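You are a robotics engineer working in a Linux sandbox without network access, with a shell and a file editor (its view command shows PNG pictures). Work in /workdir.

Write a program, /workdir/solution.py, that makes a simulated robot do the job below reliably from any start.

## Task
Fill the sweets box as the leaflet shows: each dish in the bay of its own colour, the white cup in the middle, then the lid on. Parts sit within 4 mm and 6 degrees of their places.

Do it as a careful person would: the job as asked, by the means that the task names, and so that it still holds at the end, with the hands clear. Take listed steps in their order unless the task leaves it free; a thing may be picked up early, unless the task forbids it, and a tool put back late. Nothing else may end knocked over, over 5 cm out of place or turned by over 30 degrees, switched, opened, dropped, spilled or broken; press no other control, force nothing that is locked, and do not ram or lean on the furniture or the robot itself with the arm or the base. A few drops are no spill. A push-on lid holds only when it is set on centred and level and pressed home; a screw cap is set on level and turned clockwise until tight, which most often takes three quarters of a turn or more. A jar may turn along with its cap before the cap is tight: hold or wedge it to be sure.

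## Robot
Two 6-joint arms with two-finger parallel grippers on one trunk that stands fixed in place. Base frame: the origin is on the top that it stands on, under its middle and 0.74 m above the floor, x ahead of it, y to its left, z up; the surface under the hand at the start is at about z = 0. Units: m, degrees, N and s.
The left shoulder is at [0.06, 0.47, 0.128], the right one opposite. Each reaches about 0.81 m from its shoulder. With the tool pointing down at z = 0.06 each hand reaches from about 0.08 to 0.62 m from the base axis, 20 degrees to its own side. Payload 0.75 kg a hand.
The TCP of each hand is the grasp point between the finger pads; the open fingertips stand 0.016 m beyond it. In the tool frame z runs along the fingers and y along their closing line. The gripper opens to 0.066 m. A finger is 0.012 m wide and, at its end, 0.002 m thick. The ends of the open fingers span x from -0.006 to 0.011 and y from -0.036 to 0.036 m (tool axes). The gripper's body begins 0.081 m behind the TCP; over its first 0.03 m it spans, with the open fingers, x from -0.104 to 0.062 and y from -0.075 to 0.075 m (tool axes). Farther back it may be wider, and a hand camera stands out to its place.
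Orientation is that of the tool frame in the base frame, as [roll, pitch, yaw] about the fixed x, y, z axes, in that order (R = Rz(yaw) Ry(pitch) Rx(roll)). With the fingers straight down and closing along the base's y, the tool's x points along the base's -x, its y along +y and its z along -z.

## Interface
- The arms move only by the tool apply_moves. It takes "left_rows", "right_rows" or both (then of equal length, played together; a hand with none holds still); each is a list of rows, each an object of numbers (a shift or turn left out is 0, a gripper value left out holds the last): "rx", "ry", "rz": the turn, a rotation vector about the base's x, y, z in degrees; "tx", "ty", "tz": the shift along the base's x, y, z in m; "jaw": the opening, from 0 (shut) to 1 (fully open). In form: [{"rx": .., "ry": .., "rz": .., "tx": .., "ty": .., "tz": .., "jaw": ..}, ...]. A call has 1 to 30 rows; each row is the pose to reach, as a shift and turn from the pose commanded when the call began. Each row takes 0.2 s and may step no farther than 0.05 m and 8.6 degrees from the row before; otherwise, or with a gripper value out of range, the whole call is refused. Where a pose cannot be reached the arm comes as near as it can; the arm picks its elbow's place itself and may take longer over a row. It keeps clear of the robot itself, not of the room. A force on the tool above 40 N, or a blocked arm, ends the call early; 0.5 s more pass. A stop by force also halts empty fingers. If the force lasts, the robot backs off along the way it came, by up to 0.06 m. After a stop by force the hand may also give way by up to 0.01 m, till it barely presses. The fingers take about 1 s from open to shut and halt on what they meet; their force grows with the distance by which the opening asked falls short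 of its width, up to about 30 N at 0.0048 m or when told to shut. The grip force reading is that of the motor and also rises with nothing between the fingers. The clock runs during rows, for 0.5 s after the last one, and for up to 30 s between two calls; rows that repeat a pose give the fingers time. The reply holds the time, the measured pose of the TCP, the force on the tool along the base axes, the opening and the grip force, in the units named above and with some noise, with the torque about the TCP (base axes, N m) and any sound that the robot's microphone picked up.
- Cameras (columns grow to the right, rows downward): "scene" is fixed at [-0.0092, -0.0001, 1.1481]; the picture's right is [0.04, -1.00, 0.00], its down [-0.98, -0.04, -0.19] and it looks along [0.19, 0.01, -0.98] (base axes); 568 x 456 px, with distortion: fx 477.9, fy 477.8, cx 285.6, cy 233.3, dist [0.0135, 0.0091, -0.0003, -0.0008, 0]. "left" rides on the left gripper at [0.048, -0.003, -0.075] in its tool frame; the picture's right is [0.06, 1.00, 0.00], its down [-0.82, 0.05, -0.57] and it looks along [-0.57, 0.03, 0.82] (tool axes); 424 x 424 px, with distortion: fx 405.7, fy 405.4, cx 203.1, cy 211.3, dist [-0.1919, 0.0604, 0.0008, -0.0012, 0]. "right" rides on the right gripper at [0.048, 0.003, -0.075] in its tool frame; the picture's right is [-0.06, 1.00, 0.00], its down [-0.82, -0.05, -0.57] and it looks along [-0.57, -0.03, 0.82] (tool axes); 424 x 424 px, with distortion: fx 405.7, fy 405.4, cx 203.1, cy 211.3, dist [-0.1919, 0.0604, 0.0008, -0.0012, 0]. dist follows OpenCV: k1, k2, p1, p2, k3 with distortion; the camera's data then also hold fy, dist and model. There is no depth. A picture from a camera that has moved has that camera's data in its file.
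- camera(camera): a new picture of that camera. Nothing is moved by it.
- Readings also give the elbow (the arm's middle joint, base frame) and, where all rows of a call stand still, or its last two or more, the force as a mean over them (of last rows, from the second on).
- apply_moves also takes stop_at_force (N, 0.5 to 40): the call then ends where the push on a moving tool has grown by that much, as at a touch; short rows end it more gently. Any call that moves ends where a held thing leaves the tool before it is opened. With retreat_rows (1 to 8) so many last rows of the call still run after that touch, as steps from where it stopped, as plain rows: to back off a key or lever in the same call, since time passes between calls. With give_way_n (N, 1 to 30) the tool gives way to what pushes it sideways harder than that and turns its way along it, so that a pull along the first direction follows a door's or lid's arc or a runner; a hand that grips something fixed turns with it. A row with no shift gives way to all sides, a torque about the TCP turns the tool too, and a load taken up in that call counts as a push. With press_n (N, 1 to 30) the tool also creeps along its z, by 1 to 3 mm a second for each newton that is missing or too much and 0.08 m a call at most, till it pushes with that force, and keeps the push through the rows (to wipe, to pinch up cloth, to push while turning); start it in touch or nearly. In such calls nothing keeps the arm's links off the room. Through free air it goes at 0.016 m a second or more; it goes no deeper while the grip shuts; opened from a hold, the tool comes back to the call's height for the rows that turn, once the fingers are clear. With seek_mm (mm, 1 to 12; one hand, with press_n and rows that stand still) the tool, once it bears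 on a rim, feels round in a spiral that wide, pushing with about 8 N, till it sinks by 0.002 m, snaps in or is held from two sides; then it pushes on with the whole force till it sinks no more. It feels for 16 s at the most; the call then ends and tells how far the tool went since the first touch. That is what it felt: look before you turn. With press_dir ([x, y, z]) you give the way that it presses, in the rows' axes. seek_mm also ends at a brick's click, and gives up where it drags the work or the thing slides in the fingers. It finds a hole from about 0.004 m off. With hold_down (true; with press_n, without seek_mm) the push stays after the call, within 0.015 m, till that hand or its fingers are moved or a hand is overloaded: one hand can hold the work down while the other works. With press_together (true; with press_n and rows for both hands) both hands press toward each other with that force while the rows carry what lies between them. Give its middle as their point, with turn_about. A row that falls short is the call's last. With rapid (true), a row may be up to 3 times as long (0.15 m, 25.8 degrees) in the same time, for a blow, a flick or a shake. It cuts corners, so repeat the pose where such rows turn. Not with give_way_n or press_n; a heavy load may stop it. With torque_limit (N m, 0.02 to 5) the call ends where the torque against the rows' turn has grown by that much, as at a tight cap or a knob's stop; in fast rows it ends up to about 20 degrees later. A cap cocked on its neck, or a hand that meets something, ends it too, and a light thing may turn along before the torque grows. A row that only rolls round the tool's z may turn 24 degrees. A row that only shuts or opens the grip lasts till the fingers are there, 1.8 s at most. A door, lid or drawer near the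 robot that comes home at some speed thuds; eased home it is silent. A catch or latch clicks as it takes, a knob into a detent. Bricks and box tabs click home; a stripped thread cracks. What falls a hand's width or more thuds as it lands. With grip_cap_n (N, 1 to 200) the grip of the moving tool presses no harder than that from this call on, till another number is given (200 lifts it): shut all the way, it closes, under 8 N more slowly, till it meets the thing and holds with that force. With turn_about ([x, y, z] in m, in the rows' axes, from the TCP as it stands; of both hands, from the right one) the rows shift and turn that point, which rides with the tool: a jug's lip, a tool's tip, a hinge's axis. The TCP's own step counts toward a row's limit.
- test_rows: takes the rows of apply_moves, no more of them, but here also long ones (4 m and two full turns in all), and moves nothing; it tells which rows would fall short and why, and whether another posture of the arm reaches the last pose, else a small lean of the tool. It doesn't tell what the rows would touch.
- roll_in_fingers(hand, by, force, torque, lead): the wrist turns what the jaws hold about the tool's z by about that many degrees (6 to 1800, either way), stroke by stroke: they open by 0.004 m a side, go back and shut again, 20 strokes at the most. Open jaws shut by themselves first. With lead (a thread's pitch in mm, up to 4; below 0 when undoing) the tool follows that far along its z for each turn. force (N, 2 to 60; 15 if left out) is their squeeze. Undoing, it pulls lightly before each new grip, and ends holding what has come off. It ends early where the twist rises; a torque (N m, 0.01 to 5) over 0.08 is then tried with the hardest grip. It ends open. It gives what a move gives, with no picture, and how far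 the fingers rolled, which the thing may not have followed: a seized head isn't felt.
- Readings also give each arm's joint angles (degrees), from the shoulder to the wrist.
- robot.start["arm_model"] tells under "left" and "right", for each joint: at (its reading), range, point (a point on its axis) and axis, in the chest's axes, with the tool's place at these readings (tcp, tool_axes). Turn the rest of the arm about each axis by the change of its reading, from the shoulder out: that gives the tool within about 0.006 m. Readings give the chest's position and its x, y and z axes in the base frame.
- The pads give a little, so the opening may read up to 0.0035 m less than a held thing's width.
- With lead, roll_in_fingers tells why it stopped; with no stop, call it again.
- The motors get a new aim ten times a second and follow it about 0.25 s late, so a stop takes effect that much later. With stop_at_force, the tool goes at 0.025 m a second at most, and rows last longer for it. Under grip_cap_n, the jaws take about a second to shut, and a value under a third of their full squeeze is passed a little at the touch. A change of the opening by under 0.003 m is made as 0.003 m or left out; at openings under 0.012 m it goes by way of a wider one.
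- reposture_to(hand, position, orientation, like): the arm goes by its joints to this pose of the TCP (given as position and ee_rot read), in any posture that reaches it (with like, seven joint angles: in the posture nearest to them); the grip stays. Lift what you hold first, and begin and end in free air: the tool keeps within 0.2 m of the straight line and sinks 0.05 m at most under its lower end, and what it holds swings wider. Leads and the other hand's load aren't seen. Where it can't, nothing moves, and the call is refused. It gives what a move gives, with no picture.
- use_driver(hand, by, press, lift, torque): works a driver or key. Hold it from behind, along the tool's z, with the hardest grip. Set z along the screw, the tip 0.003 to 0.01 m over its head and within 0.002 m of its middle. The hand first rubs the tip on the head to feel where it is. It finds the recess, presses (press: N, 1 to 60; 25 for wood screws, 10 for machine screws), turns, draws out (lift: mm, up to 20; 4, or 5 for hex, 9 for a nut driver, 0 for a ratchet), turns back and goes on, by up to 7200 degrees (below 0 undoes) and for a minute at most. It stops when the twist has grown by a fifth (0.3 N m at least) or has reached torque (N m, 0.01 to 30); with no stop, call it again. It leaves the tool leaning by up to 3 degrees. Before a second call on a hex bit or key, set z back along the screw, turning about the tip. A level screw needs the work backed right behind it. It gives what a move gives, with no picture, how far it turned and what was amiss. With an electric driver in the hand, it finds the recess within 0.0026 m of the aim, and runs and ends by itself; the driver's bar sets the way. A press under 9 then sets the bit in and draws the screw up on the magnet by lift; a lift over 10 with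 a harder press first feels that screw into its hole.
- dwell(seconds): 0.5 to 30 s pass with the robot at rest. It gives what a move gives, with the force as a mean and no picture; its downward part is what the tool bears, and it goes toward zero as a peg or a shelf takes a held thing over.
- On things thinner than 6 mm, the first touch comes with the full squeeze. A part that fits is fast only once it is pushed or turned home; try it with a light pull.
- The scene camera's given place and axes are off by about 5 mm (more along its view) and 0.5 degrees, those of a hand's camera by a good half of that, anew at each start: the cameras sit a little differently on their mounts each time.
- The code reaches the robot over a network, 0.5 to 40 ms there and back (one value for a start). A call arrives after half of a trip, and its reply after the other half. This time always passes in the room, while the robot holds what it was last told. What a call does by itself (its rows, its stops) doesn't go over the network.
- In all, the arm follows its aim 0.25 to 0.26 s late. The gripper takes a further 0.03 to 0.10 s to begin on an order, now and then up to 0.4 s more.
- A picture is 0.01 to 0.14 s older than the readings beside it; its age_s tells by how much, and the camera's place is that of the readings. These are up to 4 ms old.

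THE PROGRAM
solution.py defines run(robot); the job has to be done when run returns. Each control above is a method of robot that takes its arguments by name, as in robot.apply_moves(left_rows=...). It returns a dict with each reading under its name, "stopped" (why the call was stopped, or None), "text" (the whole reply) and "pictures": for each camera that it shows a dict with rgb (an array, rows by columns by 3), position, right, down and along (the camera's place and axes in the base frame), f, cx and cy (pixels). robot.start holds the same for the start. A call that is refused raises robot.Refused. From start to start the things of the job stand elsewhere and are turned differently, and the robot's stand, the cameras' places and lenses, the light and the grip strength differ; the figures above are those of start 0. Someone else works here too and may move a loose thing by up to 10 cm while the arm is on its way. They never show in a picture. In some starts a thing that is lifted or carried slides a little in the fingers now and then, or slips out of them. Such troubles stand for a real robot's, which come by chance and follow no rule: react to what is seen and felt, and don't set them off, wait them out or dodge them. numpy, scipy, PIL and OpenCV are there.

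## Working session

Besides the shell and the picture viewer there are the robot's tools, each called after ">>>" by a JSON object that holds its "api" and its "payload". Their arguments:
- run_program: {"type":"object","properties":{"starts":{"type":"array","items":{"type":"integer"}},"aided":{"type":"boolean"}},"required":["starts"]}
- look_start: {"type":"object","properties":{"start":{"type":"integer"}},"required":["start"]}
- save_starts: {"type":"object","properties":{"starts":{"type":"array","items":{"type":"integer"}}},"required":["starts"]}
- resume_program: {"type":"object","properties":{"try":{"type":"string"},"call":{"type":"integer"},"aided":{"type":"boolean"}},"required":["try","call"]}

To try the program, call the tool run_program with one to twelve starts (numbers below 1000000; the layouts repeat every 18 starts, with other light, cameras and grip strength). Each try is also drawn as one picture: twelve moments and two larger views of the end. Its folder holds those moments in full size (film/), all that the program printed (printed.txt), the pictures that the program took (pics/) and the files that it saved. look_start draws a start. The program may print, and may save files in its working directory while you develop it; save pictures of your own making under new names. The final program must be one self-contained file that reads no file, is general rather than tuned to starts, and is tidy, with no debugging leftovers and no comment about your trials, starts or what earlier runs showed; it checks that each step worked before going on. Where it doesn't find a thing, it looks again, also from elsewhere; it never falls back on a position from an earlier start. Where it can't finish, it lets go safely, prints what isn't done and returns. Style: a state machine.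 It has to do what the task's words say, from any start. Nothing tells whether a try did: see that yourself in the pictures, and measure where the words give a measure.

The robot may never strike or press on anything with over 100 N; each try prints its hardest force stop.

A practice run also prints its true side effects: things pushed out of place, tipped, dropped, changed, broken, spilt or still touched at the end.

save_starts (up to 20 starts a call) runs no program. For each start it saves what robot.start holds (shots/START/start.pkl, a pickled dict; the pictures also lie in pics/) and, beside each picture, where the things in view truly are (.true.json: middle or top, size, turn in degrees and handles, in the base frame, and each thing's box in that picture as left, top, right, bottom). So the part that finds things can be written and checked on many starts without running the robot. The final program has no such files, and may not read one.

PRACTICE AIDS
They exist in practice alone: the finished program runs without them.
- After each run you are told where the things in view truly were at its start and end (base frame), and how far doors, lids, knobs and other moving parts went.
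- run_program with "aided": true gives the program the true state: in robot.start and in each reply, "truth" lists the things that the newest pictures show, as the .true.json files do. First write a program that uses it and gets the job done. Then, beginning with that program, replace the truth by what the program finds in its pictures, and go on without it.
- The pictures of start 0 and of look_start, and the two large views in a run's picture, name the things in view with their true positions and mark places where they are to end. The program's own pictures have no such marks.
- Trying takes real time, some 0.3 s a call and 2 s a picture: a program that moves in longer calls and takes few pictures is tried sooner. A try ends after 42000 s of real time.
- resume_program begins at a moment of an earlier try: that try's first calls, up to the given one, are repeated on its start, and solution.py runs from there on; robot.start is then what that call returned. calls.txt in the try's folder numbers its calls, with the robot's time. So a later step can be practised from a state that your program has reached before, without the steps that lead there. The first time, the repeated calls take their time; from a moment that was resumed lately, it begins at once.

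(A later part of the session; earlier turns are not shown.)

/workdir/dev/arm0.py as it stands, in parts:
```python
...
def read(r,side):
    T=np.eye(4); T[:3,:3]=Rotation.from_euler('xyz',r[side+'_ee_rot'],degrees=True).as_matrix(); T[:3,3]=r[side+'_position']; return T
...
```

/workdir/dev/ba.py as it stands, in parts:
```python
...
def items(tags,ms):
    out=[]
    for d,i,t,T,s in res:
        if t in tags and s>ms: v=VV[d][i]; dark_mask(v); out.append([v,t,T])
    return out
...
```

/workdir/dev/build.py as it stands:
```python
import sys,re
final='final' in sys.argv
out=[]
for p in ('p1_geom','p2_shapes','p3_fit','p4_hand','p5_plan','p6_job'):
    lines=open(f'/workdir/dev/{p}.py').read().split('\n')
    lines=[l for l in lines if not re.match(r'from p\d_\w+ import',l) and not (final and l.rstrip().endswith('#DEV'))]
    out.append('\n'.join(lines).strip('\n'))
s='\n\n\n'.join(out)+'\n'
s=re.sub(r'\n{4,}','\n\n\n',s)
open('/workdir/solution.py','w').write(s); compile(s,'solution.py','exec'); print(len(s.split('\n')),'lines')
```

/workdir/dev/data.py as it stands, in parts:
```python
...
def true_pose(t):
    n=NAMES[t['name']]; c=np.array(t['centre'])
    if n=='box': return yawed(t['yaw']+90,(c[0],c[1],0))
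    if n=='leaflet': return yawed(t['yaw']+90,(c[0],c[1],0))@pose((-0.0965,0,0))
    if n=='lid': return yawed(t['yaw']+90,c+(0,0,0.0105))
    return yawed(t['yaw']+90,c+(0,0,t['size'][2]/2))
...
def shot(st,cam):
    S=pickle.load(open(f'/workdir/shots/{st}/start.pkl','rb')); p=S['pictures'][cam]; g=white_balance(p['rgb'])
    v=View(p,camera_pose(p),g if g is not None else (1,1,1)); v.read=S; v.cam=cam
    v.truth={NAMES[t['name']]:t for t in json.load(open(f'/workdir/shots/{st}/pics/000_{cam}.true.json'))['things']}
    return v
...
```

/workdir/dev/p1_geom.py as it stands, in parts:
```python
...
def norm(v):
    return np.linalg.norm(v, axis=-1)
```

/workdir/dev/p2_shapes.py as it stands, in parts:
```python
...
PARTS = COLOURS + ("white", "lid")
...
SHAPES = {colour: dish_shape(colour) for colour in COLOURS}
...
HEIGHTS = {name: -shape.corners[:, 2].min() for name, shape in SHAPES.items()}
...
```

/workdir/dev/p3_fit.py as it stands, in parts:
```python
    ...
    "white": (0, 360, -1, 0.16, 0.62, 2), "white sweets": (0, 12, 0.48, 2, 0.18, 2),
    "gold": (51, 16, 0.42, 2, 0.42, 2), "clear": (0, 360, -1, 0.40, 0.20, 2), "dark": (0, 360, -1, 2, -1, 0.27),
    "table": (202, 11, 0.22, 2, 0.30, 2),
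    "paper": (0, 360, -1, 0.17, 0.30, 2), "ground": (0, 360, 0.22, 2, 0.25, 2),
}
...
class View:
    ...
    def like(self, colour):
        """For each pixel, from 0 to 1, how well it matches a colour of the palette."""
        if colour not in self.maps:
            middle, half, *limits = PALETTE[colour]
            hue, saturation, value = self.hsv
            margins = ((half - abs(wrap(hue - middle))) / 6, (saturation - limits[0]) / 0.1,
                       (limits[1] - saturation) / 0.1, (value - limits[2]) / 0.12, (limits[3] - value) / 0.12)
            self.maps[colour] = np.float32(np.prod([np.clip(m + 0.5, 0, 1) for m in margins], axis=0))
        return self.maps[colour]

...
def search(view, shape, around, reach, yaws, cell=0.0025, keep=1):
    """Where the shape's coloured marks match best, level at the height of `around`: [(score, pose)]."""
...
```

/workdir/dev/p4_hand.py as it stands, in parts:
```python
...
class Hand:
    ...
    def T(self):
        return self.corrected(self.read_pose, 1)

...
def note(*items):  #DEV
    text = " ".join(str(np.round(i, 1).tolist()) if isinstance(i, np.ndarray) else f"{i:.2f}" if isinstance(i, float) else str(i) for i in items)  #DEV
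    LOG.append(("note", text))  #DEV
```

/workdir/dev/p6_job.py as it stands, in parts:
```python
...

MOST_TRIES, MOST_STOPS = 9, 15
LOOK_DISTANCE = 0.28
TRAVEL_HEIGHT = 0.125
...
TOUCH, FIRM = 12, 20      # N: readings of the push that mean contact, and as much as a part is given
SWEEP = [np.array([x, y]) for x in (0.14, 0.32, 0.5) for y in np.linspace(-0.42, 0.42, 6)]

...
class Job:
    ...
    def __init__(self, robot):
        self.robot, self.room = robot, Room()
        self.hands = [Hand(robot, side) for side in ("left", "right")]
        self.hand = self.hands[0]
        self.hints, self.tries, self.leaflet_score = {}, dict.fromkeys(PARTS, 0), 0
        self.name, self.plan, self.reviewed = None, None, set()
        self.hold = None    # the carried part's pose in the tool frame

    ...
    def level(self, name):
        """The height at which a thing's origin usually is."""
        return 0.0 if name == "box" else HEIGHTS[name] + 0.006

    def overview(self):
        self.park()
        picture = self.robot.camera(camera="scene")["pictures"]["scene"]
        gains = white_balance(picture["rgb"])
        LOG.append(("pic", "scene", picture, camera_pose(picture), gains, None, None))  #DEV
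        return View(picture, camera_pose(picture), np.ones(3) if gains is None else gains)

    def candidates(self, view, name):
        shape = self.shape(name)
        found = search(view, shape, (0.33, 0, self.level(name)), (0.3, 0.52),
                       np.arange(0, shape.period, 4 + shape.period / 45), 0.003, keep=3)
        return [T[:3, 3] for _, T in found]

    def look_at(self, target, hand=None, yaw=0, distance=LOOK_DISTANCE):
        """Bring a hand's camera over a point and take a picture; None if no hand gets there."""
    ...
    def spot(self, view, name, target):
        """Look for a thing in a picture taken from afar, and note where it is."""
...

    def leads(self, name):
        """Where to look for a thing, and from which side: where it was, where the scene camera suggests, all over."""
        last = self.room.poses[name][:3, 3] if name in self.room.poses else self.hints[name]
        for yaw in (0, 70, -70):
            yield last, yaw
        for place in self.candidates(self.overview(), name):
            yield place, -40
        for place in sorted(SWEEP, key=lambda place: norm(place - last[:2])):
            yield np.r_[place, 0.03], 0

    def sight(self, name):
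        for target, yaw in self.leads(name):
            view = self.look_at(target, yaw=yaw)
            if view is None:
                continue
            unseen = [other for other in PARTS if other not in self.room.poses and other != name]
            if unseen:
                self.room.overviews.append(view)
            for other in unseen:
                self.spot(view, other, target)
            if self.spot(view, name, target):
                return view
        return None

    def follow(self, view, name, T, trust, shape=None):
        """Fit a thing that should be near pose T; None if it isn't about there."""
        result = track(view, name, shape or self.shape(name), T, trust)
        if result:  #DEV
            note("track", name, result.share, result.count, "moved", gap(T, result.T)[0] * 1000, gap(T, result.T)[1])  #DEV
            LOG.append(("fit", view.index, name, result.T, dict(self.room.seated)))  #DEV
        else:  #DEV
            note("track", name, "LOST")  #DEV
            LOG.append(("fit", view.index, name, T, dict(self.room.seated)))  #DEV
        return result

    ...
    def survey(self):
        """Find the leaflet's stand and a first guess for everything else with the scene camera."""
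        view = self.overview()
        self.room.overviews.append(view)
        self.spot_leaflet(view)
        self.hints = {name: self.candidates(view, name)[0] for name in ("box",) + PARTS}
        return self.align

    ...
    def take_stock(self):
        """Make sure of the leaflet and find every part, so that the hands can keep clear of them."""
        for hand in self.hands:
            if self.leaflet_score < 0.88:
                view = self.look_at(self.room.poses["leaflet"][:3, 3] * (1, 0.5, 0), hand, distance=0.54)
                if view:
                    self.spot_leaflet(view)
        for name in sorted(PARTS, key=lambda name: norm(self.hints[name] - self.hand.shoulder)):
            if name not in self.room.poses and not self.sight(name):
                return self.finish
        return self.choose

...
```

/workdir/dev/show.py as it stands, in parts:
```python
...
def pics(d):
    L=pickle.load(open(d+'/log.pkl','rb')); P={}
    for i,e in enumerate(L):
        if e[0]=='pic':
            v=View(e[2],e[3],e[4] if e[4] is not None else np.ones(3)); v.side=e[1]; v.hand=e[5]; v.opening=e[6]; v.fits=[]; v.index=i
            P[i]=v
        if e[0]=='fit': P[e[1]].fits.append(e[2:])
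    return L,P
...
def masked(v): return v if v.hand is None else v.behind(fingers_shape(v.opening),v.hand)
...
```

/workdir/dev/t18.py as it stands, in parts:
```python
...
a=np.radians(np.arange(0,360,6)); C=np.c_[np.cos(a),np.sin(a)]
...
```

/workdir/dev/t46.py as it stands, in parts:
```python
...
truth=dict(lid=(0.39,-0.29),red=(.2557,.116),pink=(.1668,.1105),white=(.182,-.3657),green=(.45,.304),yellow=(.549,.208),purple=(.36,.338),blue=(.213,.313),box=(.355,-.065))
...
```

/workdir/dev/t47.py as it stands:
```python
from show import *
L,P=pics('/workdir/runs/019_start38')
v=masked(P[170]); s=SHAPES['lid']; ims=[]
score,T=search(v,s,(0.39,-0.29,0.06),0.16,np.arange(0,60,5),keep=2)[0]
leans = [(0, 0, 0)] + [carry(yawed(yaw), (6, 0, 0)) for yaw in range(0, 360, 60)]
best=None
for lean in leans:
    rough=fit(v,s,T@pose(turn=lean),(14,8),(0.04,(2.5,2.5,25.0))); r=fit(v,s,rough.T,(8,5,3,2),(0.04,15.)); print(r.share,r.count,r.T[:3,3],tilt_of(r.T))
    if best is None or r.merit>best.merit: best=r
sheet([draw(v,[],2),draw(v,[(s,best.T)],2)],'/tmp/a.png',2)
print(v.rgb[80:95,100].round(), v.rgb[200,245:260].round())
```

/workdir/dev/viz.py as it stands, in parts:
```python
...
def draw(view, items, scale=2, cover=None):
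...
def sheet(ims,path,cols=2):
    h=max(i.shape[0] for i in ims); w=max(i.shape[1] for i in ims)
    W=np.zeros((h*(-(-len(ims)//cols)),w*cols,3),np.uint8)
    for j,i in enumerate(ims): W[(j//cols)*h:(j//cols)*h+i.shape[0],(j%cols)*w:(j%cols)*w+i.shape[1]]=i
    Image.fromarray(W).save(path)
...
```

View /tmp/a.png

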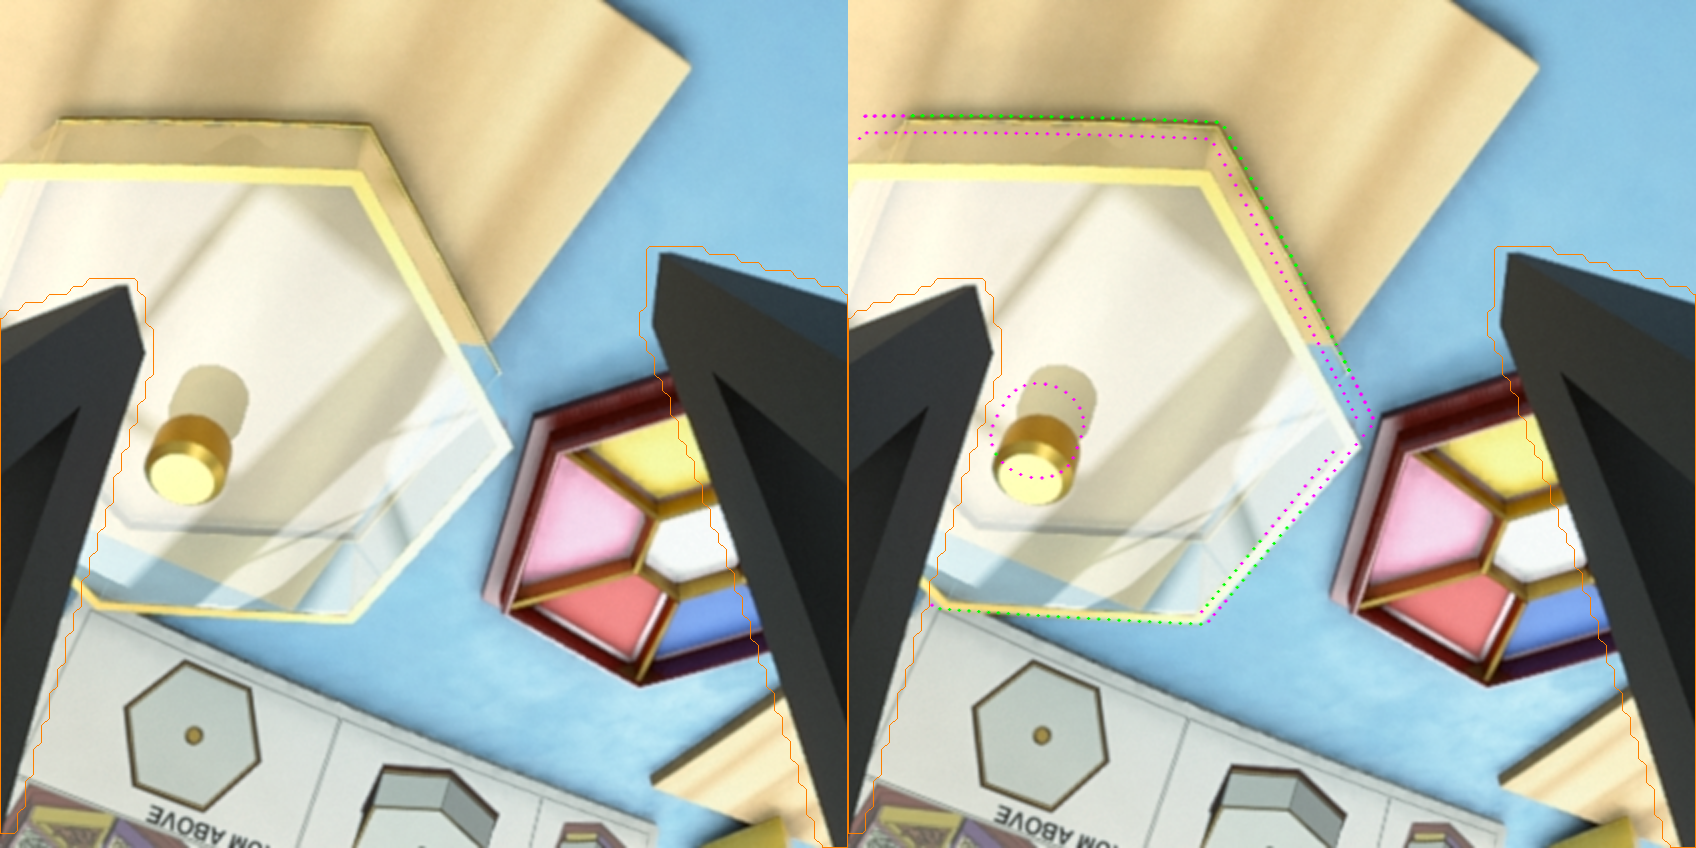

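```bash
cd /workdir/dev; cp p3_fit.py /tmp/p3_bak.py; cp p6_job.py /tmp/p6_bak.py; python - <<'E'
s=open('p3_fit.py').read()
s=s.replace('''    "gold": (51, 16, 0.42, 2, 0.42, 2), "clear": (0, 360, -1, 0.40, 0.20, 2), "dark": (0, 360, -1, 2, -1, 0.27),
    "table": (202, 11, 0.22, 2, 0.30, 2),
''','''    "gold": (51, 16, 0.42, 2, 0.42, 2), "gold in glare": (58, 8, 0.17, 2, 0.92, 2),
    "clear": (0, 360, -1, 0.40, 0.20, 2), "dark": (0, 360, -1, 2, -1, 0.27), "table": (202, 11, 0.22, 2, 0.30, 2),
''')
s=s.replace('''            self.maps[colour] = np.float32(np.prod([np.clip(m + 0.5, 0, 1) for m in margins], axis=0))
''','''            match = np.float32(np.prod([np.clip(m + 0.5, 0, 1) for m in margins], axis=0))
            self.maps[colour] = np.maximum(match, self.like("gold in glare")) if colour == "gold" else match
''')
open('p3_fit.py','w').write(s)
E
python t47.py | head -7; python t46.py | tail -12; cat t12.py
```

```text
0.9254046 263 [ 0.38851592 -0.29084997  0.06570278] 0.30805948204366496
0.9254046 263 [ 0.388507   -0.29085552  0.06572376] 0.3003687966985522
0.9254046 263 [ 0.38851055 -0.29085342  0.06571587] 0.30320449405788724
0.92892325 264 [ 0.38851327 -0.29085444  0.0657123 ] 0.30649952664848673
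0.9254046 263 [ 0.38851571 -0.29085012  0.06570379] 0.3060564500640504
0.9254046 263 [ 0.38851246 -0.29085233  0.06571212] 0.302496644697347
0.9254046 263 [ 0.38851074 -0.2908537   0.06571627] 0.2997994385762909
   blue hidden [(0.19, 394), (0.19, 233), (0.18, 257)] 0.1
   box inview [(0.47, 8), (0.29, 34), (0.25, 36)] 0.52
38 [(0.37, 73), (0.34, 104), (0.33, 144)]
43 [(0.55, 40), (0.46, 40), (0.29, 110)]
47 [(0.54, 10), (0.43, 22), (0.3, 110)]
90 [(0.56, 177), (0.51, 190), (0.5, 214)]
170 [(0.58, 1), (0.39, 151), (0.36, 362)]
188 [(0.28, 4), (0.23, 36), (0.23, 152)]
0.5735018849372864 [ 0.39   -0.2875  0.06  ]
0.9254046 263 [ 0.38851592 -0.29084997  0.06570278] 0.810528576374054 True
0.3921320140361786 [ 0.3  -0.17  0.06]
0.13580246 33 [ 0.29235679 -0.17654462  0.07325235] 0.3724842369556427 True
from data import *
import time
ims=[]
for st in (1,2,3,4):
    V=load(f'../runs/005_start{st}'); out=[]
    for v in V[9:]:
        dark_mask(v); Tt=true_pose(v.truth[v.tag]); t0=time.time()
        f=locate(v,v.tag,SHAPES[v.tag],np.r_[Tt[:2,3],{'box':0,'lid':0.058,'white':0.046}.get(v.tag,0.034)],0.15)
        out.append(f"{v.tag[:3]} {f.share:.2f}/{time.time()-t0:.1f}s"+(str(np.degrees(f.T[:2,2]).round()) if v.tag=='lid' else '') if f else v.tag+' NONE')
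        for n in PARTS+('box',):
            if n==v.tag: continue
            f=locate(v,n,SHAPES[n],np.r_[Tt[:2,3],{'box':0,'lid':0.058,'white':0.046}.get(n,0.034)],0.15)
            if f and n in v.truth and norm((f.T-true_pose(v.truth[n]))[:2,3])>0.03: out.append(f'FALSE {n} {f.share:.2f}')
    print(st,' '.join(out))
```

```bash
cd /workdir/dev; cat > t48.py <<'E'
import pickle,json,glob,sys
from show import *
import p3_fit
L,P=pics('/workdir/runs/019_start38')
v=masked(P[90]); w=masked(P[170])
sheet([draw(v,[],1),np.uint8(np.dstack([v.like('gold')*255]*3)),draw(w,[],1),np.uint8(np.dstack([w.like('gold')*255]*3))],'/tmp/a.png',4)
print([np.round([c[y,x] for c in v.hsv],2) for x,y in ((200,250),(300,150),(350,110),(250,300))], P[90].rgb[250,200], L[90][2]['rgb'][250,200])
print([np.round([c[y,x] for c in w.hsv],2) for x,y in ((100,86),(200,125),(240,200),(100,307),(92,240))])
print(open(glob.glob('../shots/0/pics/*scene*.true.json')[0]).read()[:700])
E
python t48.py; ls ../shots/0 ../shots/0/pics; cat data.py
```

```text
[array([59.86,  0.19,  1.  ], dtype=float32), array([45.72,  0.32,  1.  ], dtype=float32), array([53.78,  0.26,  1.  ], dtype=float32), array([52.38,  0.25,  1.  ], dtype=float32)] [255.      255.      206.66406] [255 255 197]
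[array([57.71,  0.36,  1.  ], dtype=float32), array([58.79,  0.32,  0.98], dtype=float32), array([7.893e+01, 5.000e-02, 9.800e-01], dtype=float32), array([64.6 ,  0.25,  0.85], dtype=float32), array([60.02,  0.27,  1.  ], dtype=float32)]
{"time_s": 0.0, "things": [{"name": "lacquer sweets box", "centre": [0.323, -0.035, 0.01], "size": [0.218, 0.189, 0.02], "yaw": -88.0, "tilt": 0, "foot_top_z": [0.0, 0.02], "box": [263, 160, 348, 231]}, {"name": "candied coconut dish", "centre": [0.125, 0.288, 0.015], "size": [0.088, 0.051, 0.03], "yaw": -54.0, "tilt": 0, "foot_top_z": [0.0, 0.03], "box": [145, 247, 180, 280]}, {"name": "candied ginger dish", "centre": [0.121, 0.142, 0.015], "size": [0.088, 0.051, 0.03], "yaw": -93.0, "tilt": 0, "foot_top_z": [0.0, 0.03], "box": [211, 258, 249, 283]}, {"name": "candied kumquat dish", "centre": [0.405, 0.188, 0.025], "size": [0.088, 0.051, 0.03], "yaw": 90.0, "tilt": 0, "foot_top_z": [0.01, 0
../shots/0:
pics
start.pkl

../shots/0/pics:
000_left.json
000_left.png
000_left.true.json
000_right.json
000_right.png
000_right.true.json
000_scene.json
000_scene.png
000_scene.true.json
from viz import *
from arm0 import read
import pickle,glob
NAMES={'candied coconut dish':'red','candied ginger dish':'blue','candied kumquat dish':'green','candied lotus seed dish':'purple','candied tamarind dish':'yellow','candied winter melon dish':'pink','melon seed cup':'white','sweets box lid':'lid','lacquer sweets box':'box','sweets box leaflet':'leaflet','sweet dish board':'board1','sweets lid board':'board2'}
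def true_pose(t):
    n=NAMES[t['name']]; c=np.array(t['centre'])
    if n=='box': return yawed(t['yaw']+90,(c[0],c[1],0))
    if n=='leaflet': return yawed(t['yaw']+90,(c[0],c[1],0))@pose((-0.0965,0,0))
    if n=='lid': return yawed(t['yaw']+90,c+(0,0,0.0105))
    return yawed(t['yaw']+90,c+(0,0,t['size'][2]/2))
def load(d):
    L=pickle.load(open(d+'/log.pkl','rb')); truth={}
    for t in L[0][1].get('truth',[]): truth[NAMES[t['name']]]=t
    out=[]; gs={}
    for e in L[1:]:
        if e[0]=='pic':
            g=white_balance(e[4]['pictures'][e[2]]['rgb'])
            if g is not None: gs.setdefault(e[2],[]).append(g)
    for e in L[1:]:
        if e[0]=='pic':
            for t in e[4].get('truth',[]): truth[NAMES[t['name']]]=t
            v=View(e[4]['pictures'][e[2]],camera_pose(e[4]['pictures'][e[2]]),np.median(gs[e[2]],0)); v.cam=e[2]; v.read=e[3]; v.tag=NAMES.get(e[1],e[1]); v.truth=truth; v.run=d; out.append(v)
    return out

import json
def shot(st,cam):
    S=pickle.load(open(f'/workdir/shots/{st}/start.pkl','rb')); p=S['pictures'][cam]; g=white_balance(p['rgb'])
    v=View(p,camera_pose(p),g if g is not None else (1,1,1)); v.read=S; v.cam=cam
    v.truth={NAMES[t['name']]:t for t in json.load(open(f'/workdir/shots/{st}/pics/000_{cam}.true.json'))['things']}
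    return v
def make(tag): return SHAPES[tag]
```

View /tmp/a.png

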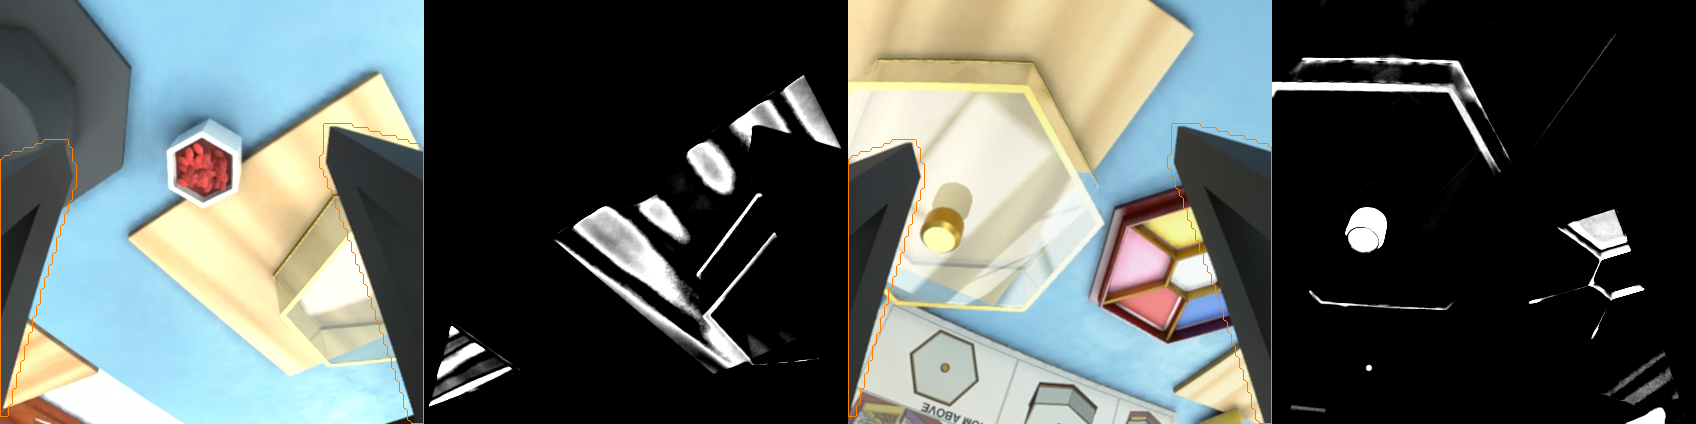

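```bash
cd /workdir/dev; sed -i 's/"gold in glare": (58, 8, 0.17, 2, 0.92, 2)/"gold in glare": (58, 8, 0.28, 2, 0.92, 2)/' p3_fit.py; python t47.py | head -3; python t46.py | tail -10; cat > t49.py <<'E'
from data import *
import sys
def cands(v,name):
    s=SHAPES[name]; lv=0 if name=='box' else HEIGHTS[name]+0.006
    return search(v,s,(0.33,0,lv),(0.3,0.52),np.arange(0,s.period,4+s.period/45),0.003,keep=3)
R={}
for st in list(range(18))+list(range(100,120)):
    v=shot(st,'scene')
    for n in PARTS+('box',):
        if n not in v.truth: continue
        c=cands(v,n); d=[norm((T-true_pose(v.truth[n]))[:2,3]) for _,T in c]
        R.setdefault(n,[]).append((max([s for (s,_),x in zip(c,d) if x<0.05],default=0),max([s for (s,_),x in zip(c,d) if x>=0.05],default=0)))
for n,r in R.items():
    r=np.array(r); print(n,len(r),'top right',(r[:,0]>r[:,1]).sum(),'true',np.percentile(r[:,0],[0,10,25,50,90]).round(2),'false',np.percentile(r[:,1],[10,50,90,100]).round(2))
E
python t49.py; python t12.py
```

```text
0.92892325 264 [ 0.38851285 -0.29085524  0.06571529] 0.3065474587363759
0.92892325 264 [ 0.38851177 -0.29085547  0.06571595] 0.30652857015825985
0.9254046 263 [ 0.38851232 -0.29085313  0.06571328] 0.299269441178828
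38 [(0.37, 73), (0.34, 104), (0.33, 144)]
43 [(0.54, 40), (0.46, 40), (0.29, 110)]
47 [(0.54, 10), (0.43, 22), (0.3, 110)]
90 [(0.24, 39), (0.22, 66), (0.22, 138)]
170 [(0.47, 1), (0.38, 149), (0.36, 362)]
188 [(0.28, 4), (0.22, 33), (0.22, 35)]
0.468476265668869 [ 0.3875 -0.2875  0.06  ]
0.92892325 264 [ 0.38851285 -0.29085524  0.06571529] 0.6074777841567993 True
0.3862430453300476 [ 0.3  -0.17  0.06]
0.14900662 36 [ 0.29769469 -0.16665554  0.06175141] 0.36294978857040405 True
red 38 top right 30 true [0.   0.45 0.69 0.75 0.85] false [0.3  0.49 0.57 0.79]
blue 38 top right 33 true [0.   0.39 0.49 0.69 0.81] false [0.34 0.44 0.5  0.52]
green 38 top right 32 true [0.   0.   0.2  0.28 0.5 ] false [0.   0.13 0.15 0.17]
purple 38 top right 37 true [0.   0.44 0.54 0.64 0.72] false [0.   0.38 0.45 0.52]
yellow 38 top right 27 true [0.   0.   0.26 0.47 0.65] false [0.3  0.32 0.35 0.37]
pink 38 top right 32 true [0.   0.23 0.47 0.67 0.78] false [0.   0.23 0.34 0.45]
white 37 top right 33 true [0.   0.37 0.63 0.73 0.83] false [0.17 0.33 0.36 0.49]
lid 38 top right 30 true [0.   0.   0.48 0.58 0.72] false [0.31 0.38 0.45 0.5 ]
box 38 top right 38 true [0.07 0.24 0.5  0.63 0.71] false [0.   0.   0.   0.15]
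1 red 0.99/0.1s red 0.95/0.1s blu 0.99/0.1s blu 0.94/0.7s gre 0.97/0.1s gre 0.95/0.3s pur 0.99/0.1s pur 0.93/0.7s yel 1.00/0.2s yel 0.96/0.1s pin 0.99/0.1s pin 1.00/0.1s box 0.86/0.5s box 0.97/0.3s box 0.94/0.4s box 0.96/0.3s whi 0.98/0.1s whi 0.99/0.1s lid 1.00/0.1s[ 2. -3.] lid 0.89/1.0s[ 2. -3.] lid 1.00/0.1s[ 2. -3.]
2 red 0.99/0.1s red 0.97/0.2s blu 0.99/0.1s blu 0.99/0.1s gre 0.95/0.1s gre 0.97/0.1s pur 0.98/0.1s pur 0.92/0.7s yel 1.00/0.1s yel 1.00/0.1s pin 0.99/0.1s pin 1.00/0.1s box 0.91/0.4s box 0.96/0.3s box 0.92/0.4s box 0.95/0.3s whi 1.00/0.0s whi 0.99/0.1s lid 0.97/0.1s[ 2. -3.] lid 0.92/1.1s[ 2. -4.] lid 0.93/0.8s[ 2. -3.]
3 red 0.99/0.1s red 0.99/0.1s blu 0.98/0.1s blu 0.89/0.7s gre 0.98/0.1s gre 0.98/0.1s pur 0.99/0.1s pur 0.94/0.8s yel 0.99/0.1s yel 0.96/0.1s pin 0.98/0.1s pin 1.00/0.1s box 0.98/0.3s box 0.97/0.3s box 0.96/0.3s box 0.94/0.3s whi 1.00/0.0s whi 1.00/0.1s lid 0.99/0.1s[-1.  3.] lid 1.00/0.3s[-1.  4.] lid 0.99/0.1s[-2.  3.]
4 red 0.98/0.2s red 0.99/0.1s blu 1.00/0.1s blu 0.99/0.1s gre 0.93/0.5s gre 0.96/0.1s pur 0.97/0.1s pur 0.97/0.1s yel 1.00/0.1s yel 1.00/0.1s pin 0.99/0.1s pin 1.00/0.1s box 0.96/0.2s box 0.97/0.2s box 0.94/0.3s box 0.97/0.2s whi 0.99/0.0s whi 1.00/0.0s lid 0.98/0.1s[-2. -1.] lid 1.00/0.1s[-2. -0.] lid 1.00/0.1s[-2. -0.]
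```

```bash
cd /workdir/dev; python - <<'E'
s=open('p6_job.py').read()
def rep(a,b):
    global s
    assert s.count(a)==1,a
    s=s.replace(a,b)
rep("MOST_TRIES, MOST_STOPS = 9, 15\n","MOST_TRIES, MOST_STOPS, MOST_LOOKS = 9, 15, 60\n")
rep("SWEEP = [np.array([x, y]) for x in","SWEEP = [(x, y, 0.03) for x in")
rep('''        self.hints, self.tries, self.leaflet_score = {}, dict.fromkeys(PARTS, 0), 0
''','''        self.hints = {name: {} for name in ("box",) + PARTS}    # places where a thing may be, and how likely each is
        self.tries, self.leaflet_score = dict.fromkeys(PARTS, 0), 0
''')
rep('''    def candidates(self, view, name):
        shape = self.shape(name)
        found = search(view, shape, (0.33, 0, self.level(name)), (0.3, 0.52),
                       np.arange(0, shape.period, 4 + shape.period / 45), 0.003, keep=3)
        return [T[:3, 3] for _, T in found]
''','''    def suggest(self, view, name, whole_table=False):
        """Note where a picture hints at a thing. A picture of the whole table is coarse, so its hints get more credit."""
        shape = self.shape(name)
        found = search(view, shape, (0.33, 0, self.level(name)), (0.3, 0.52),
                       np.arange(0, shape.period, 4 + shape.period / 45), 0.003, keep=3 if whole_table else 1)
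        self.hints[name].update({tuple(T[:3, 3]): score + 0.2 * whole_table for score, T in found})

    def likeliest(self, name):
        return np.array(max(self.hints[name], key=self.hints[name].get))
''')
a=s.index('    def leads(self, name):'); b=s.index('    def follow(self')
s=s[:a]+'''    def leads(self, name):
        """Where to look for a thing, and from which side. Each look in vain makes its place less likely."""
        if name in self.room.poses:
            self.hints[name] = {tuple(self.room.poses[name][:3, 3]): 1.0}
        first, hints, visited = self.likeliest(name), self.hints[name], np.zeros((0, 3))
        hints.update({place: 0.3 - 0.05 * norm(place - first) for place in SWEEP})
        for count in range(MOST_LOOKS):
            if count == 2:
                self.suggest(self.overview(), name, whole_table=True)
            visits = {place: int((norm((visited - place)[:, :2]) < 0.05).sum()) for place in hints}
            target = max(hints, key=lambda place: hints[place] * 0.55 ** visits[place])
            note("lead", name, count, float(hints[target]), visits[target], np.array(target) * 1000)  #DEV
            visited = np.vstack([visited, target])
            yield np.array(target), (0, 70, -70)[visits[target] % 3]

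    def sight(self, name):
        """Look about till a thing shows, minding also those not yet seen. Returns the picture, or None."""
        for target, yaw in self.leads(name):
            view = self.look_at(target, yaw=yaw)
            if view is None:
                continue
            unseen = [other for other in PARTS if other not in self.room.poses and other != name]
            if unseen:
                self.room.overviews.append(view)
            for wanted in unseen + [name]:
                if not self.spot(view, wanted, target):
                    self.suggest(view, wanted)
                elif wanted == name:
                    return view
        return None

'''+s[b:]
rep('''        self.hints = {name: self.candidates(view, name)[0] for name in ("box",) + PARTS}
''','''        for name in self.hints:
            self.suggest(view, name, whole_table=True)
''')
rep("norm(self.hints[name] - self.hand.shoulder)","norm(self.likeliest(name) - self.hand.shoulder)")
open('p6_job.py','w').write(s)
E
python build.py
```

```text
1543 lines
```

>>> {"api": "run_program", "payload": {"starts": [38,19,47,48,49,50,51,52]}}

```text
start 38: the program ran to its end; ended at 654 s after 398 calls; force stops 0; side effects: none; picture: runs/020_start38/film.png
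truly, at the start (base frame, m): lacquer sweets box middle [0.358, -0.061, 0.01], turned -94.0 degrees; candied coconut dish middle [0.257, 0.12, 0.025], turned -80.0 degrees; candied ginger dish middle [0.215, 0.318, 0.023], turned 20.0 degrees; candied kumquat dish middle [0.445, 0.299, 0.025], turned 76.0 degrees; candied lotus seed dish middle [0.36, 0.336, 0.025], turned -94.0 degrees; candied tamarind dish middle [0.546, 0.206, 0.022], turned -178.0 degrees; candied winter melon dish middle [0.169, 0.116, 0.015], turned -85.0 degrees; melon seed cup middle [0.189, -0.36, 0.026], turned -93.0 degrees; sweets box lid middle [0.39, -0.29, 0.05], turned 1.0 degrees; sweet dish board middle [0.376, 0.206, 0.005], turned -90.0 degrees; sweets lid board middle [0.364, -0.336, 0.005], turned -86.0 degrees; sweets box leaflet middle [0.659, -0.084, 0.133], turned -91.0 degrees
truly, at the end (base frame, m): lacquer sweets box middle [0.359, -0.068, 0.01], turned -94.0 degrees; candied coconut dish middle [0.415, -0.072, 0.021], turned -94.0 degrees; candied ginger dish middle [0.391, -0.022, 0.021], turned -34.0 degrees; candied kumquat dish middle [0.336, -0.017, 0.021], turned 26.0 degrees; candied lotus seed dish middle [0.305, -0.063, 0.021], turned 86.0 degrees; candied tamarind dish middle [0.329, -0.115, 0.021], turned 146.0 degrees; candied winter melon dish middle [0.384, -0.117, 0.021], turned -154.0 degrees; melon seed cup middle [0.36, -0.067, 0.028], turned -94.0 degrees; sweets box lid middle [0.361, -0.067, 0.046], turned 26.0 degrees; sweets lid board middle [0.364, -0.336, 0.005], turned -86.0 degrees; sweet dish board middle [0.376, 0.206, 0.005], turned -90.0 degrees
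The box is filled and its lid is on.
tries [1, 1, 2, 1, 1, 1, 1, 1] t 653.9

start 19: the program ran to its end; ended at 657 s after 442 calls; force stops 0; side effects: none; picture: runs/020_start19/film.png
truly, at the start (base frame, m): lacquer sweets box middle [0.308, -0.067, 0.01], turned -89.0 degrees; candied coconut dish middle [0.275, 0.104, 0.025], turned 18.0 degrees; candied ginger dish middle [0.209, 0.286, 0.021], turned -50.0 degrees; candied kumquat dish middle [0.499, 0.204, 0.025], turned -9.0 degrees; candied lotus seed dish middle [0.359, 0.364, 0.019], turned -158.0 degrees; candied tamarind dish middle [0.35, 0.24, 0.025], turned -40.0 degrees; candied winter melon dish middle [0.174, 0.13, 0.015], turned 75.0 degrees; melon seed cup middle [0.5, -0.083, 0.022], turned 179.0 degrees; sweets box lid middle [0.418, -0.434, 0.049], turned -176.0 degrees; sweet dish board middle [0.375, 0.2, 0.005], turned -90.0 degrees; sweets box leaflet middle [0.645, -0.096, 0.133], turned -91.0 degrees; sweets lid board middle [0.337, -0.338, 0.005], turned -87.0 degrees
truly, at the end (base frame, m): lacquer sweets box middle [0.311, -0.066, 0.01], turned -90.0 degrees; candied coconut dish middle [0.366, -0.067, 0.021], turned -90.0 degrees; candied kumquat dish middle [0.281, -0.018, 0.021], turned 30.0 degrees; candied lotus seed dish middle [0.255, -0.067, 0.021], turned 90.0 degrees; candied tamarind dish middle [0.284, -0.116, 0.021], turned 150.0 degrees; candied winter melon dish middle [0.338, -0.116, 0.021], turned -150.0 degrees; melon seed cup middle [0.311, -0.067, 0.028], turned 150.0 degrees; sweets box lid middle [0.312, -0.066, 0.046], turned -150.0 degrees; sweets lid board middle [0.337, -0.338, 0.005], turned -87.0 degrees; sweet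 dish board middle [0.375, 0.2, 0.005], turned -90.0 degrees
Interrupted in step 'deliver': stopped in row 4 (left hand): the held thing left the tool; the commanded pose is now the measured one
The box is filled and its lid is on.
tries [1, 2, 1, 1, 1, 2, 1, 1] t 656.9

start 47: the program ran to its end; ended at 594 s after 418 calls; force stops 0; side effects: none; picture: runs/020_start47/film.png
truly, at the start (base frame, m): lacquer sweets box middle [0.357, -0.066, 0.01], turned -95.0 degrees; candied coconut dish middle [0.33, 0.166, 0.025], turned -99.0 degrees; candied ginger dish middle [0.214, 0.306, 0.025], turned -122.0 degrees; candied kumquat dish middle [0.436, 0.169, 0.025], turned -148.0 degrees; candied lotus seed dish middle [0.323, 0.358, 0.025], turned -94.0 degrees; candied tamarind dish middle [0.513, 0.271, 0.025], turned 92.0 degrees; candied winter melon dish middle [0.198, -0.01, 0.015], turned 89.0 degrees; melon seed cup middle [0.185, -0.231, 0.022], turned 31.0 degrees; sweets box lid middle [0.423, -0.333, 0.05], turned -91.0 degrees; sweet dish board middle [0.35, 0.225, 0.005], turned -99.0 degrees; sweets lid board middle [0.373, -0.332, 0.005], turned -91.0 degrees; sweets box leaflet middle [0.658, -0.089, 0.133], turned -91.0 degrees
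truly, at the end (base frame, m): lacquer sweets box middle [0.355, -0.062, 0.01], turned -97.0 degrees; candied coconut dish middle [0.412, -0.068, 0.021], turned -97.0 degrees; candied ginger dish middle [0.389, -0.018, 0.021], turned -37.0 degrees; candied kumquat dish middle [0.332, -0.01, 0.021], turned 23.0 degrees; candied lotus seed dish middle [0.299, -0.055, 0.021], turned 83.0 degrees; candied tamarind dish middle [0.322, -0.106, 0.021], turned 143.0 degrees; candied winter melon dish middle [0.377, -0.112, 0.021], turned -157.0 degrees; melon seed cup middle [0.356, -0.061, 0.028], turned 23.0 degrees; sweets box lid middle [0.355, -0.06, 0.046], turned -97.0 degrees; sweets lid board middle [0.373, -0.332, 0.005], turned -91.0 degrees; sweet dish board middle [0.35, 0.225, 0.005], turned -99.0 degrees
Interrupted in step 'deliver': stopped in row 5 (right hand): the held thing left the tool; the commanded pose is now the measured one
The box is filled and its lid is on.
tries [3, 1, 1, 1, 1, 1, 1, 1] t 594.4

start 48: the program ran to its end; ended at 650 s after 466 calls; force stops 0; side effects: none; picture: runs/020_start48/film.png
truly, at the start (base frame, m): lacquer sweets box middle [0.325, -0.089, 0.01], turned -87.0 degrees; candied coconut dish middle [0.526, 0.243, 0.021], turned 74.0 degrees; candied ginger dish middle [0.189, 0.287, 0.022], turned -110.0 degrees; candied kumquat dish middle [0.394, 0.114, 0.025], turned -124.0 degrees; candied lotus seed dish middle [0.336, 0.291, 0.025], turned 122.0 degrees; candied tamarind dish middle [0.433, 0.259, 0.025], turned 93.0 degrees; candied winter melon dish middle [0.24, 0.096, 0.025], turned -16.0 degrees; melon seed cup middle [0.252, -0.395, 0.032], turned -4.0 degrees; sweets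 box lid middle [0.401, -0.383, 0.05], turned 87.0 degrees; sweet dish board middle [0.356, 0.193, 0.005], turned -87.0 degrees; sweets lid board middle [0.344, -0.373, 0.005], turned -90.0 degrees; sweets box leaflet middle [0.66, -0.078, 0.133], turned -88.0 degrees
truly, at the end (base frame, m): lacquer sweets box middle [0.325, -0.091, 0.01], turned -87.0 degrees; candied coconut dish middle [0.382, -0.088, 0.021], turned -87.0 degrees; candied ginger dish middle [0.351, -0.04, 0.021], turned -27.0 degrees; candied kumquat dish middle [0.295, -0.045, 0.021], turned 33.0 degrees; candied lotus seed dish middle [0.27, -0.095, 0.021], turned 93.0 degrees; candied tamarind dish middle [0.3, -0.141, 0.021], turned 154.0 degrees; candied winter melon dish middle [0.356, -0.138, 0.021], turned -146.0 degrees; melon seed cup middle [0.326, -0.092, 0.028], turned -27.0 degrees; sweets box lid middle [0.326, -0.091, 0.046], turned 94.0 degrees; sweets lid board middle [0.344, -0.373, 0.005], turned -90.0 degrees; sweet dish board middle [0.356, 0.193, 0.005], turned -87.0 degrees
The box is filled and its lid is on.
tries [2, 1, 1, 1, 2, 2, 1, 2] t 649.6

start 49: the program ran to its end; ended at 481 s after 363 calls; force stops 0; side effects: none; picture: runs/020_start49/film.png
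truly, at the start (base frame, m): lacquer sweets box middle [0.331, 0.029, 0.01], turned -95.0 degrees; candied coconut dish middle [0.53, 0.342, 0.024], turned -24.0 degrees; candied ginger dish middle [0.212, 0.335, 0.023], turned -173.0 degrees; candied kumquat dish middle [0.427, 0.384, 0.025], turned 81.0 degrees; candied lotus seed dish middle [0.167, 0.215, 0.015], turned 137.0 degrees; candied tamarind dish middle [0.332, 0.423, 0.025], turned 110.0 degrees; candied winter melon dish middle [0.432, 0.219, 0.025], turned -138.0 degrees; melon seed cup middle [0.167, -0.153, 0.022], turned 148.0 degrees; sweets box lid middle [0.396, -0.364, 0.049], turned -101.0 degrees; sweet dish board middle [0.375, 0.3, 0.005], turned -90.0 degrees; sweets lid board middle [0.337, -0.27, 0.005], turned -99.0 degrees; sweets box leaflet middle [0.65, 0.02, 0.133], turned -91.0 degrees
truly, at the end (base frame, m): lacquer sweets box middle [0.33, 0.03, 0.01], turned -95.0 degrees; candied coconut dish middle [0.385, 0.025, 0.021], turned -95.0 degrees; candied ginger dish middle [0.362, 0.075, 0.021], turned -35.0 degrees; candied kumquat dish middle [0.306, 0.08, 0.021], turned 24.0 degrees; candied lotus seed dish middle [0.275, 0.035, 0.021], turned 85.0 degrees; candied tamarind dish middle [0.299, -0.018, 0.021], turned 145.0 degrees; candied winter melon dish middle [0.354, -0.022, 0.021], turned -155.0 degrees; melon seed cup middle [0.331, 0.03, 0.028], turned 85.0 degrees; sweets box lid middle [0.331, 0.031, 0.046], turned -35.0 degrees; sweet dish board middle [0.375, 0.3, 0.005], turned -90.0 degrees; sweets lid board middle [0.337, -0.27, 0.005], turned -99.0 degrees; cake box leaflet middle [0.08, -0.801, 0.133], turned 0.0 degrees
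The box is filled and its lid is on.
tries [1, 1, 1, 1, 1, 1, 1, 1] t 480.8

start 50: the program ran to its end; ended at 581 s after 429 calls; force stops 0; side effects: none; picture: runs/020_start50/film.png
truly, at the start (base frame, m): lacquer sweets box middle [0.326, 0.018, 0.01], turned -89.0 degrees; candied coconut dish middle [0.17, 0.227, 0.015], turned 55.0 degrees; candied ginger dish middle [0.364, 0.226, 0.025], turned -129.0 degrees; candied kumquat dish middle [0.455, 0.238, 0.025], turned 90.0 degrees; candied lotus seed dish middle [0.538, 0.392, 0.023], turned 3.0 degrees; candied tamarind dish middle [0.432, 0.41, 0.025], turned 93.0 degrees; candied winter melon dish middle [0.19, 0.359, 0.019], turned -65.0 degrees; melon seed cup middle [0.484, -0.038, 0.022], turned 31.0 degrees; sweets box lid middle [0.218, -0.274, 0.049], turned 143.0 degrees; sweet dish board middle [0.375, 0.3, 0.005], turned -90.0 degrees; sweets lid board middle [0.374, -0.264, 0.005], turned -89.0 degrees; sweets box leaflet middle [0.664, 0.029, 0.133], turned -90.0 degrees
truly, at the end (base frame, m): lacquer sweets box middle [0.326, 0.019, 0.01], turned -88.0 degrees; candied coconut dish middle [0.383, 0.019, 0.021], turned -89.0 degrees; candied ginger dish middle [0.352, 0.068, 0.021], turned -29.0 degrees; candied kumquat dish middle [0.296, 0.067, 0.021], turned 32.0 degrees; candied lotus seed dish middle [0.27, 0.017, 0.021], turned 92.0 degrees; candied tamarind dish middle [0.3, -0.031, 0.021], turned 151.0 degrees; candied winter melon dish middle [0.355, -0.03, 0.021], turned -148.0 degrees; melon seed cup middle [0.326, 0.02, 0.028], turned 31.0 degrees; sweets box lid middle [0.327, 0.02, 0.046], turned 152.0 degrees; sweet dish board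 middle [0.375, 0.3, 0.005], turned -90.0 degrees; sweets lid board middle [0.374, -0.264, 0.005], turned -89.0 degrees; cake box leaflet middle [0.08, -0.801, 0.133], turned 0.0 degrees
The box is filled and its lid is on.
tries [2, 1, 1, 2, 1, 1, 1, 1] t 580.8

start 51: the program ran to its end; ended at 574 s after 419 calls; force stops 0; side effects: none; picture: runs/020_start51/film.png
truly, at the start (base frame, m): lacquer sweets box middle [0.252, -0.023, 0.01], turned -93.0 degrees; candied coconut dish middle [0.269, 0.409, 0.022], turned 96.0 degrees; candied ginger dish middle [0.299, 0.308, 0.025], turned 180.0 degrees; candied kumquat dish middle [0.314, 0.182, 0.025], turned -137.0 degrees; candied lotus seed dish middle [0.124, 0.177, 0.015], turned -86.0 degrees; candied tamarind dish middle [0.411, 0.339, 0.025], turned 72.0 degrees; candied winter melon dish middle [0.207, 0.189, 0.025], turned -84.0 degrees; melon seed cup middle [0.18, -0.306, 0.032], turned -135.0 degrees; sweets box lid middle [0.375, -0.29, 0.05], turned -90.0 degrees; sweets box leaflet middle [0.608, -0.019, 0.133], turned -89.0 degrees; sweet dish board middle [0.3, 0.261, 0.005], turned -84.0 degrees; sweets lid board middle [0.325, -0.29, 0.005], turned -90.0 degrees
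truly, at the end (base frame, m): lacquer sweets box middle [0.253, -0.023, 0.01], turned -93.0 degrees; candied coconut dish middle [0.31, -0.027, 0.021], turned -93.0 degrees; candied ginger dish middle [0.283, 0.023, 0.021], turned -33.0 degrees; candied kumquat dish middle [0.227, 0.026, 0.021], turned 27.0 degrees; candied lotus seed dish middle [0.196, -0.022, 0.021], turned 87.0 degrees; candied tamarind dish middle [0.223, -0.072, 0.021], turned 147.0 degrees; candied winter melon dish middle [0.279, -0.074, 0.021], turned -153.0 degrees; melon seed cup middle [0.253, -0.023, 0.028], turned -153.0 degrees; sweets box lid middle [0.253, -0.021, 0.046], turned -93.0 degrees; sweets lid board middle [0.325, -0.29, 0.005], turned -90.0 degrees; sweet dish board middle [0.3, 0.261, 0.005], turned -84.0 degrees
The box is filled and its lid is on.
tries [1, 1, 1, 2, 1, 2, 1, 1] t 573.9

start 52: the program ran to its end; ended at 744 s after 524 calls; force stops 0; side effects: none; picture: runs/020_start52/film.png
truly, at the start (base frame, m): lacquer sweets box middle [0.351, -0.068, 0.01], turned -91.0 degrees; candied coconut dish middle [0.182, 0.249, 0.015], turned -69.0 degrees; candied ginger dish middle [0.253, 0.358, 0.02], turned 24.0 degrees; candied kumquat dish middle [0.455, 0.272, 0.025], turned -49.0 degrees; candied lotus seed dish middle [0.171, 0.034, 0.015], turned -81.0 degrees; candied tamarind dish middle [0.382, 0.364, 0.015], turned -177.0 degrees; candied winter melon dish middle [0.352, 0.121, 0.025], turned -23.0 degrees; melon seed cup middle [0.22, -0.262, 0.032], turned -91.0 degrees; sweets box lid middle [0.39, -0.408, 0.05], turned -8.0 degrees; sweet dish board middle [0.375, 0.2, 0.005], turned -90.0 degrees; sweets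 lid board middle [0.361, -0.329, 0.005], turned -91.0 degrees; sweets box leaflet middle [0.648, -0.053, 0.133], turned -92.0 degrees
truly, at the end (base frame, m): lacquer sweets box middle [0.352, -0.067, 0.01], turned -91.0 degrees; candied coconut dish middle [0.409, -0.069, 0.021], turned -91.0 degrees; candied ginger dish middle [0.382, -0.02, 0.021], turned -30.0 degrees; candied kumquat dish middle [0.326, -0.019, 0.021], turned 29.0 degrees; candied lotus seed dish middle [0.296, -0.066, 0.021], turned 89.0 degrees; candied tamarind dish middle [0.324, -0.116, 0.021], turned 149.0 degrees; candied winter melon dish middle [0.38, -0.116, 0.021], turned -151.0 degrees; melon seed cup middle [0.353, -0.066, 0.028], turned -91.0 degrees; sweets box lid middle [0.353, -0.066, 0.046], turned -31.0 degrees; sweets lid board middle [0.361, -0.329, 0.005], turned -91.0 degrees; sweet dish board middle [0.375, 0.2, 0.005], turned -90.0 degrees
Interrupted in step 'grip': stopped in row 6 (right hand): the held thing left the tool; the commanded pose is now the measured one
Interrupted in step 'grip': stopped in row 6 (right hand): the held thing left the tool; the commanded pose is now the measured one
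Interrupted in step 'grip': stopped in row 6 (right hand): the held thing left the tool; the commanded pose is now the measured one
The box is filled and its lid is on.
tries [1, 1, 1, 1, 1, 3, 1, 4] t 743.9
```

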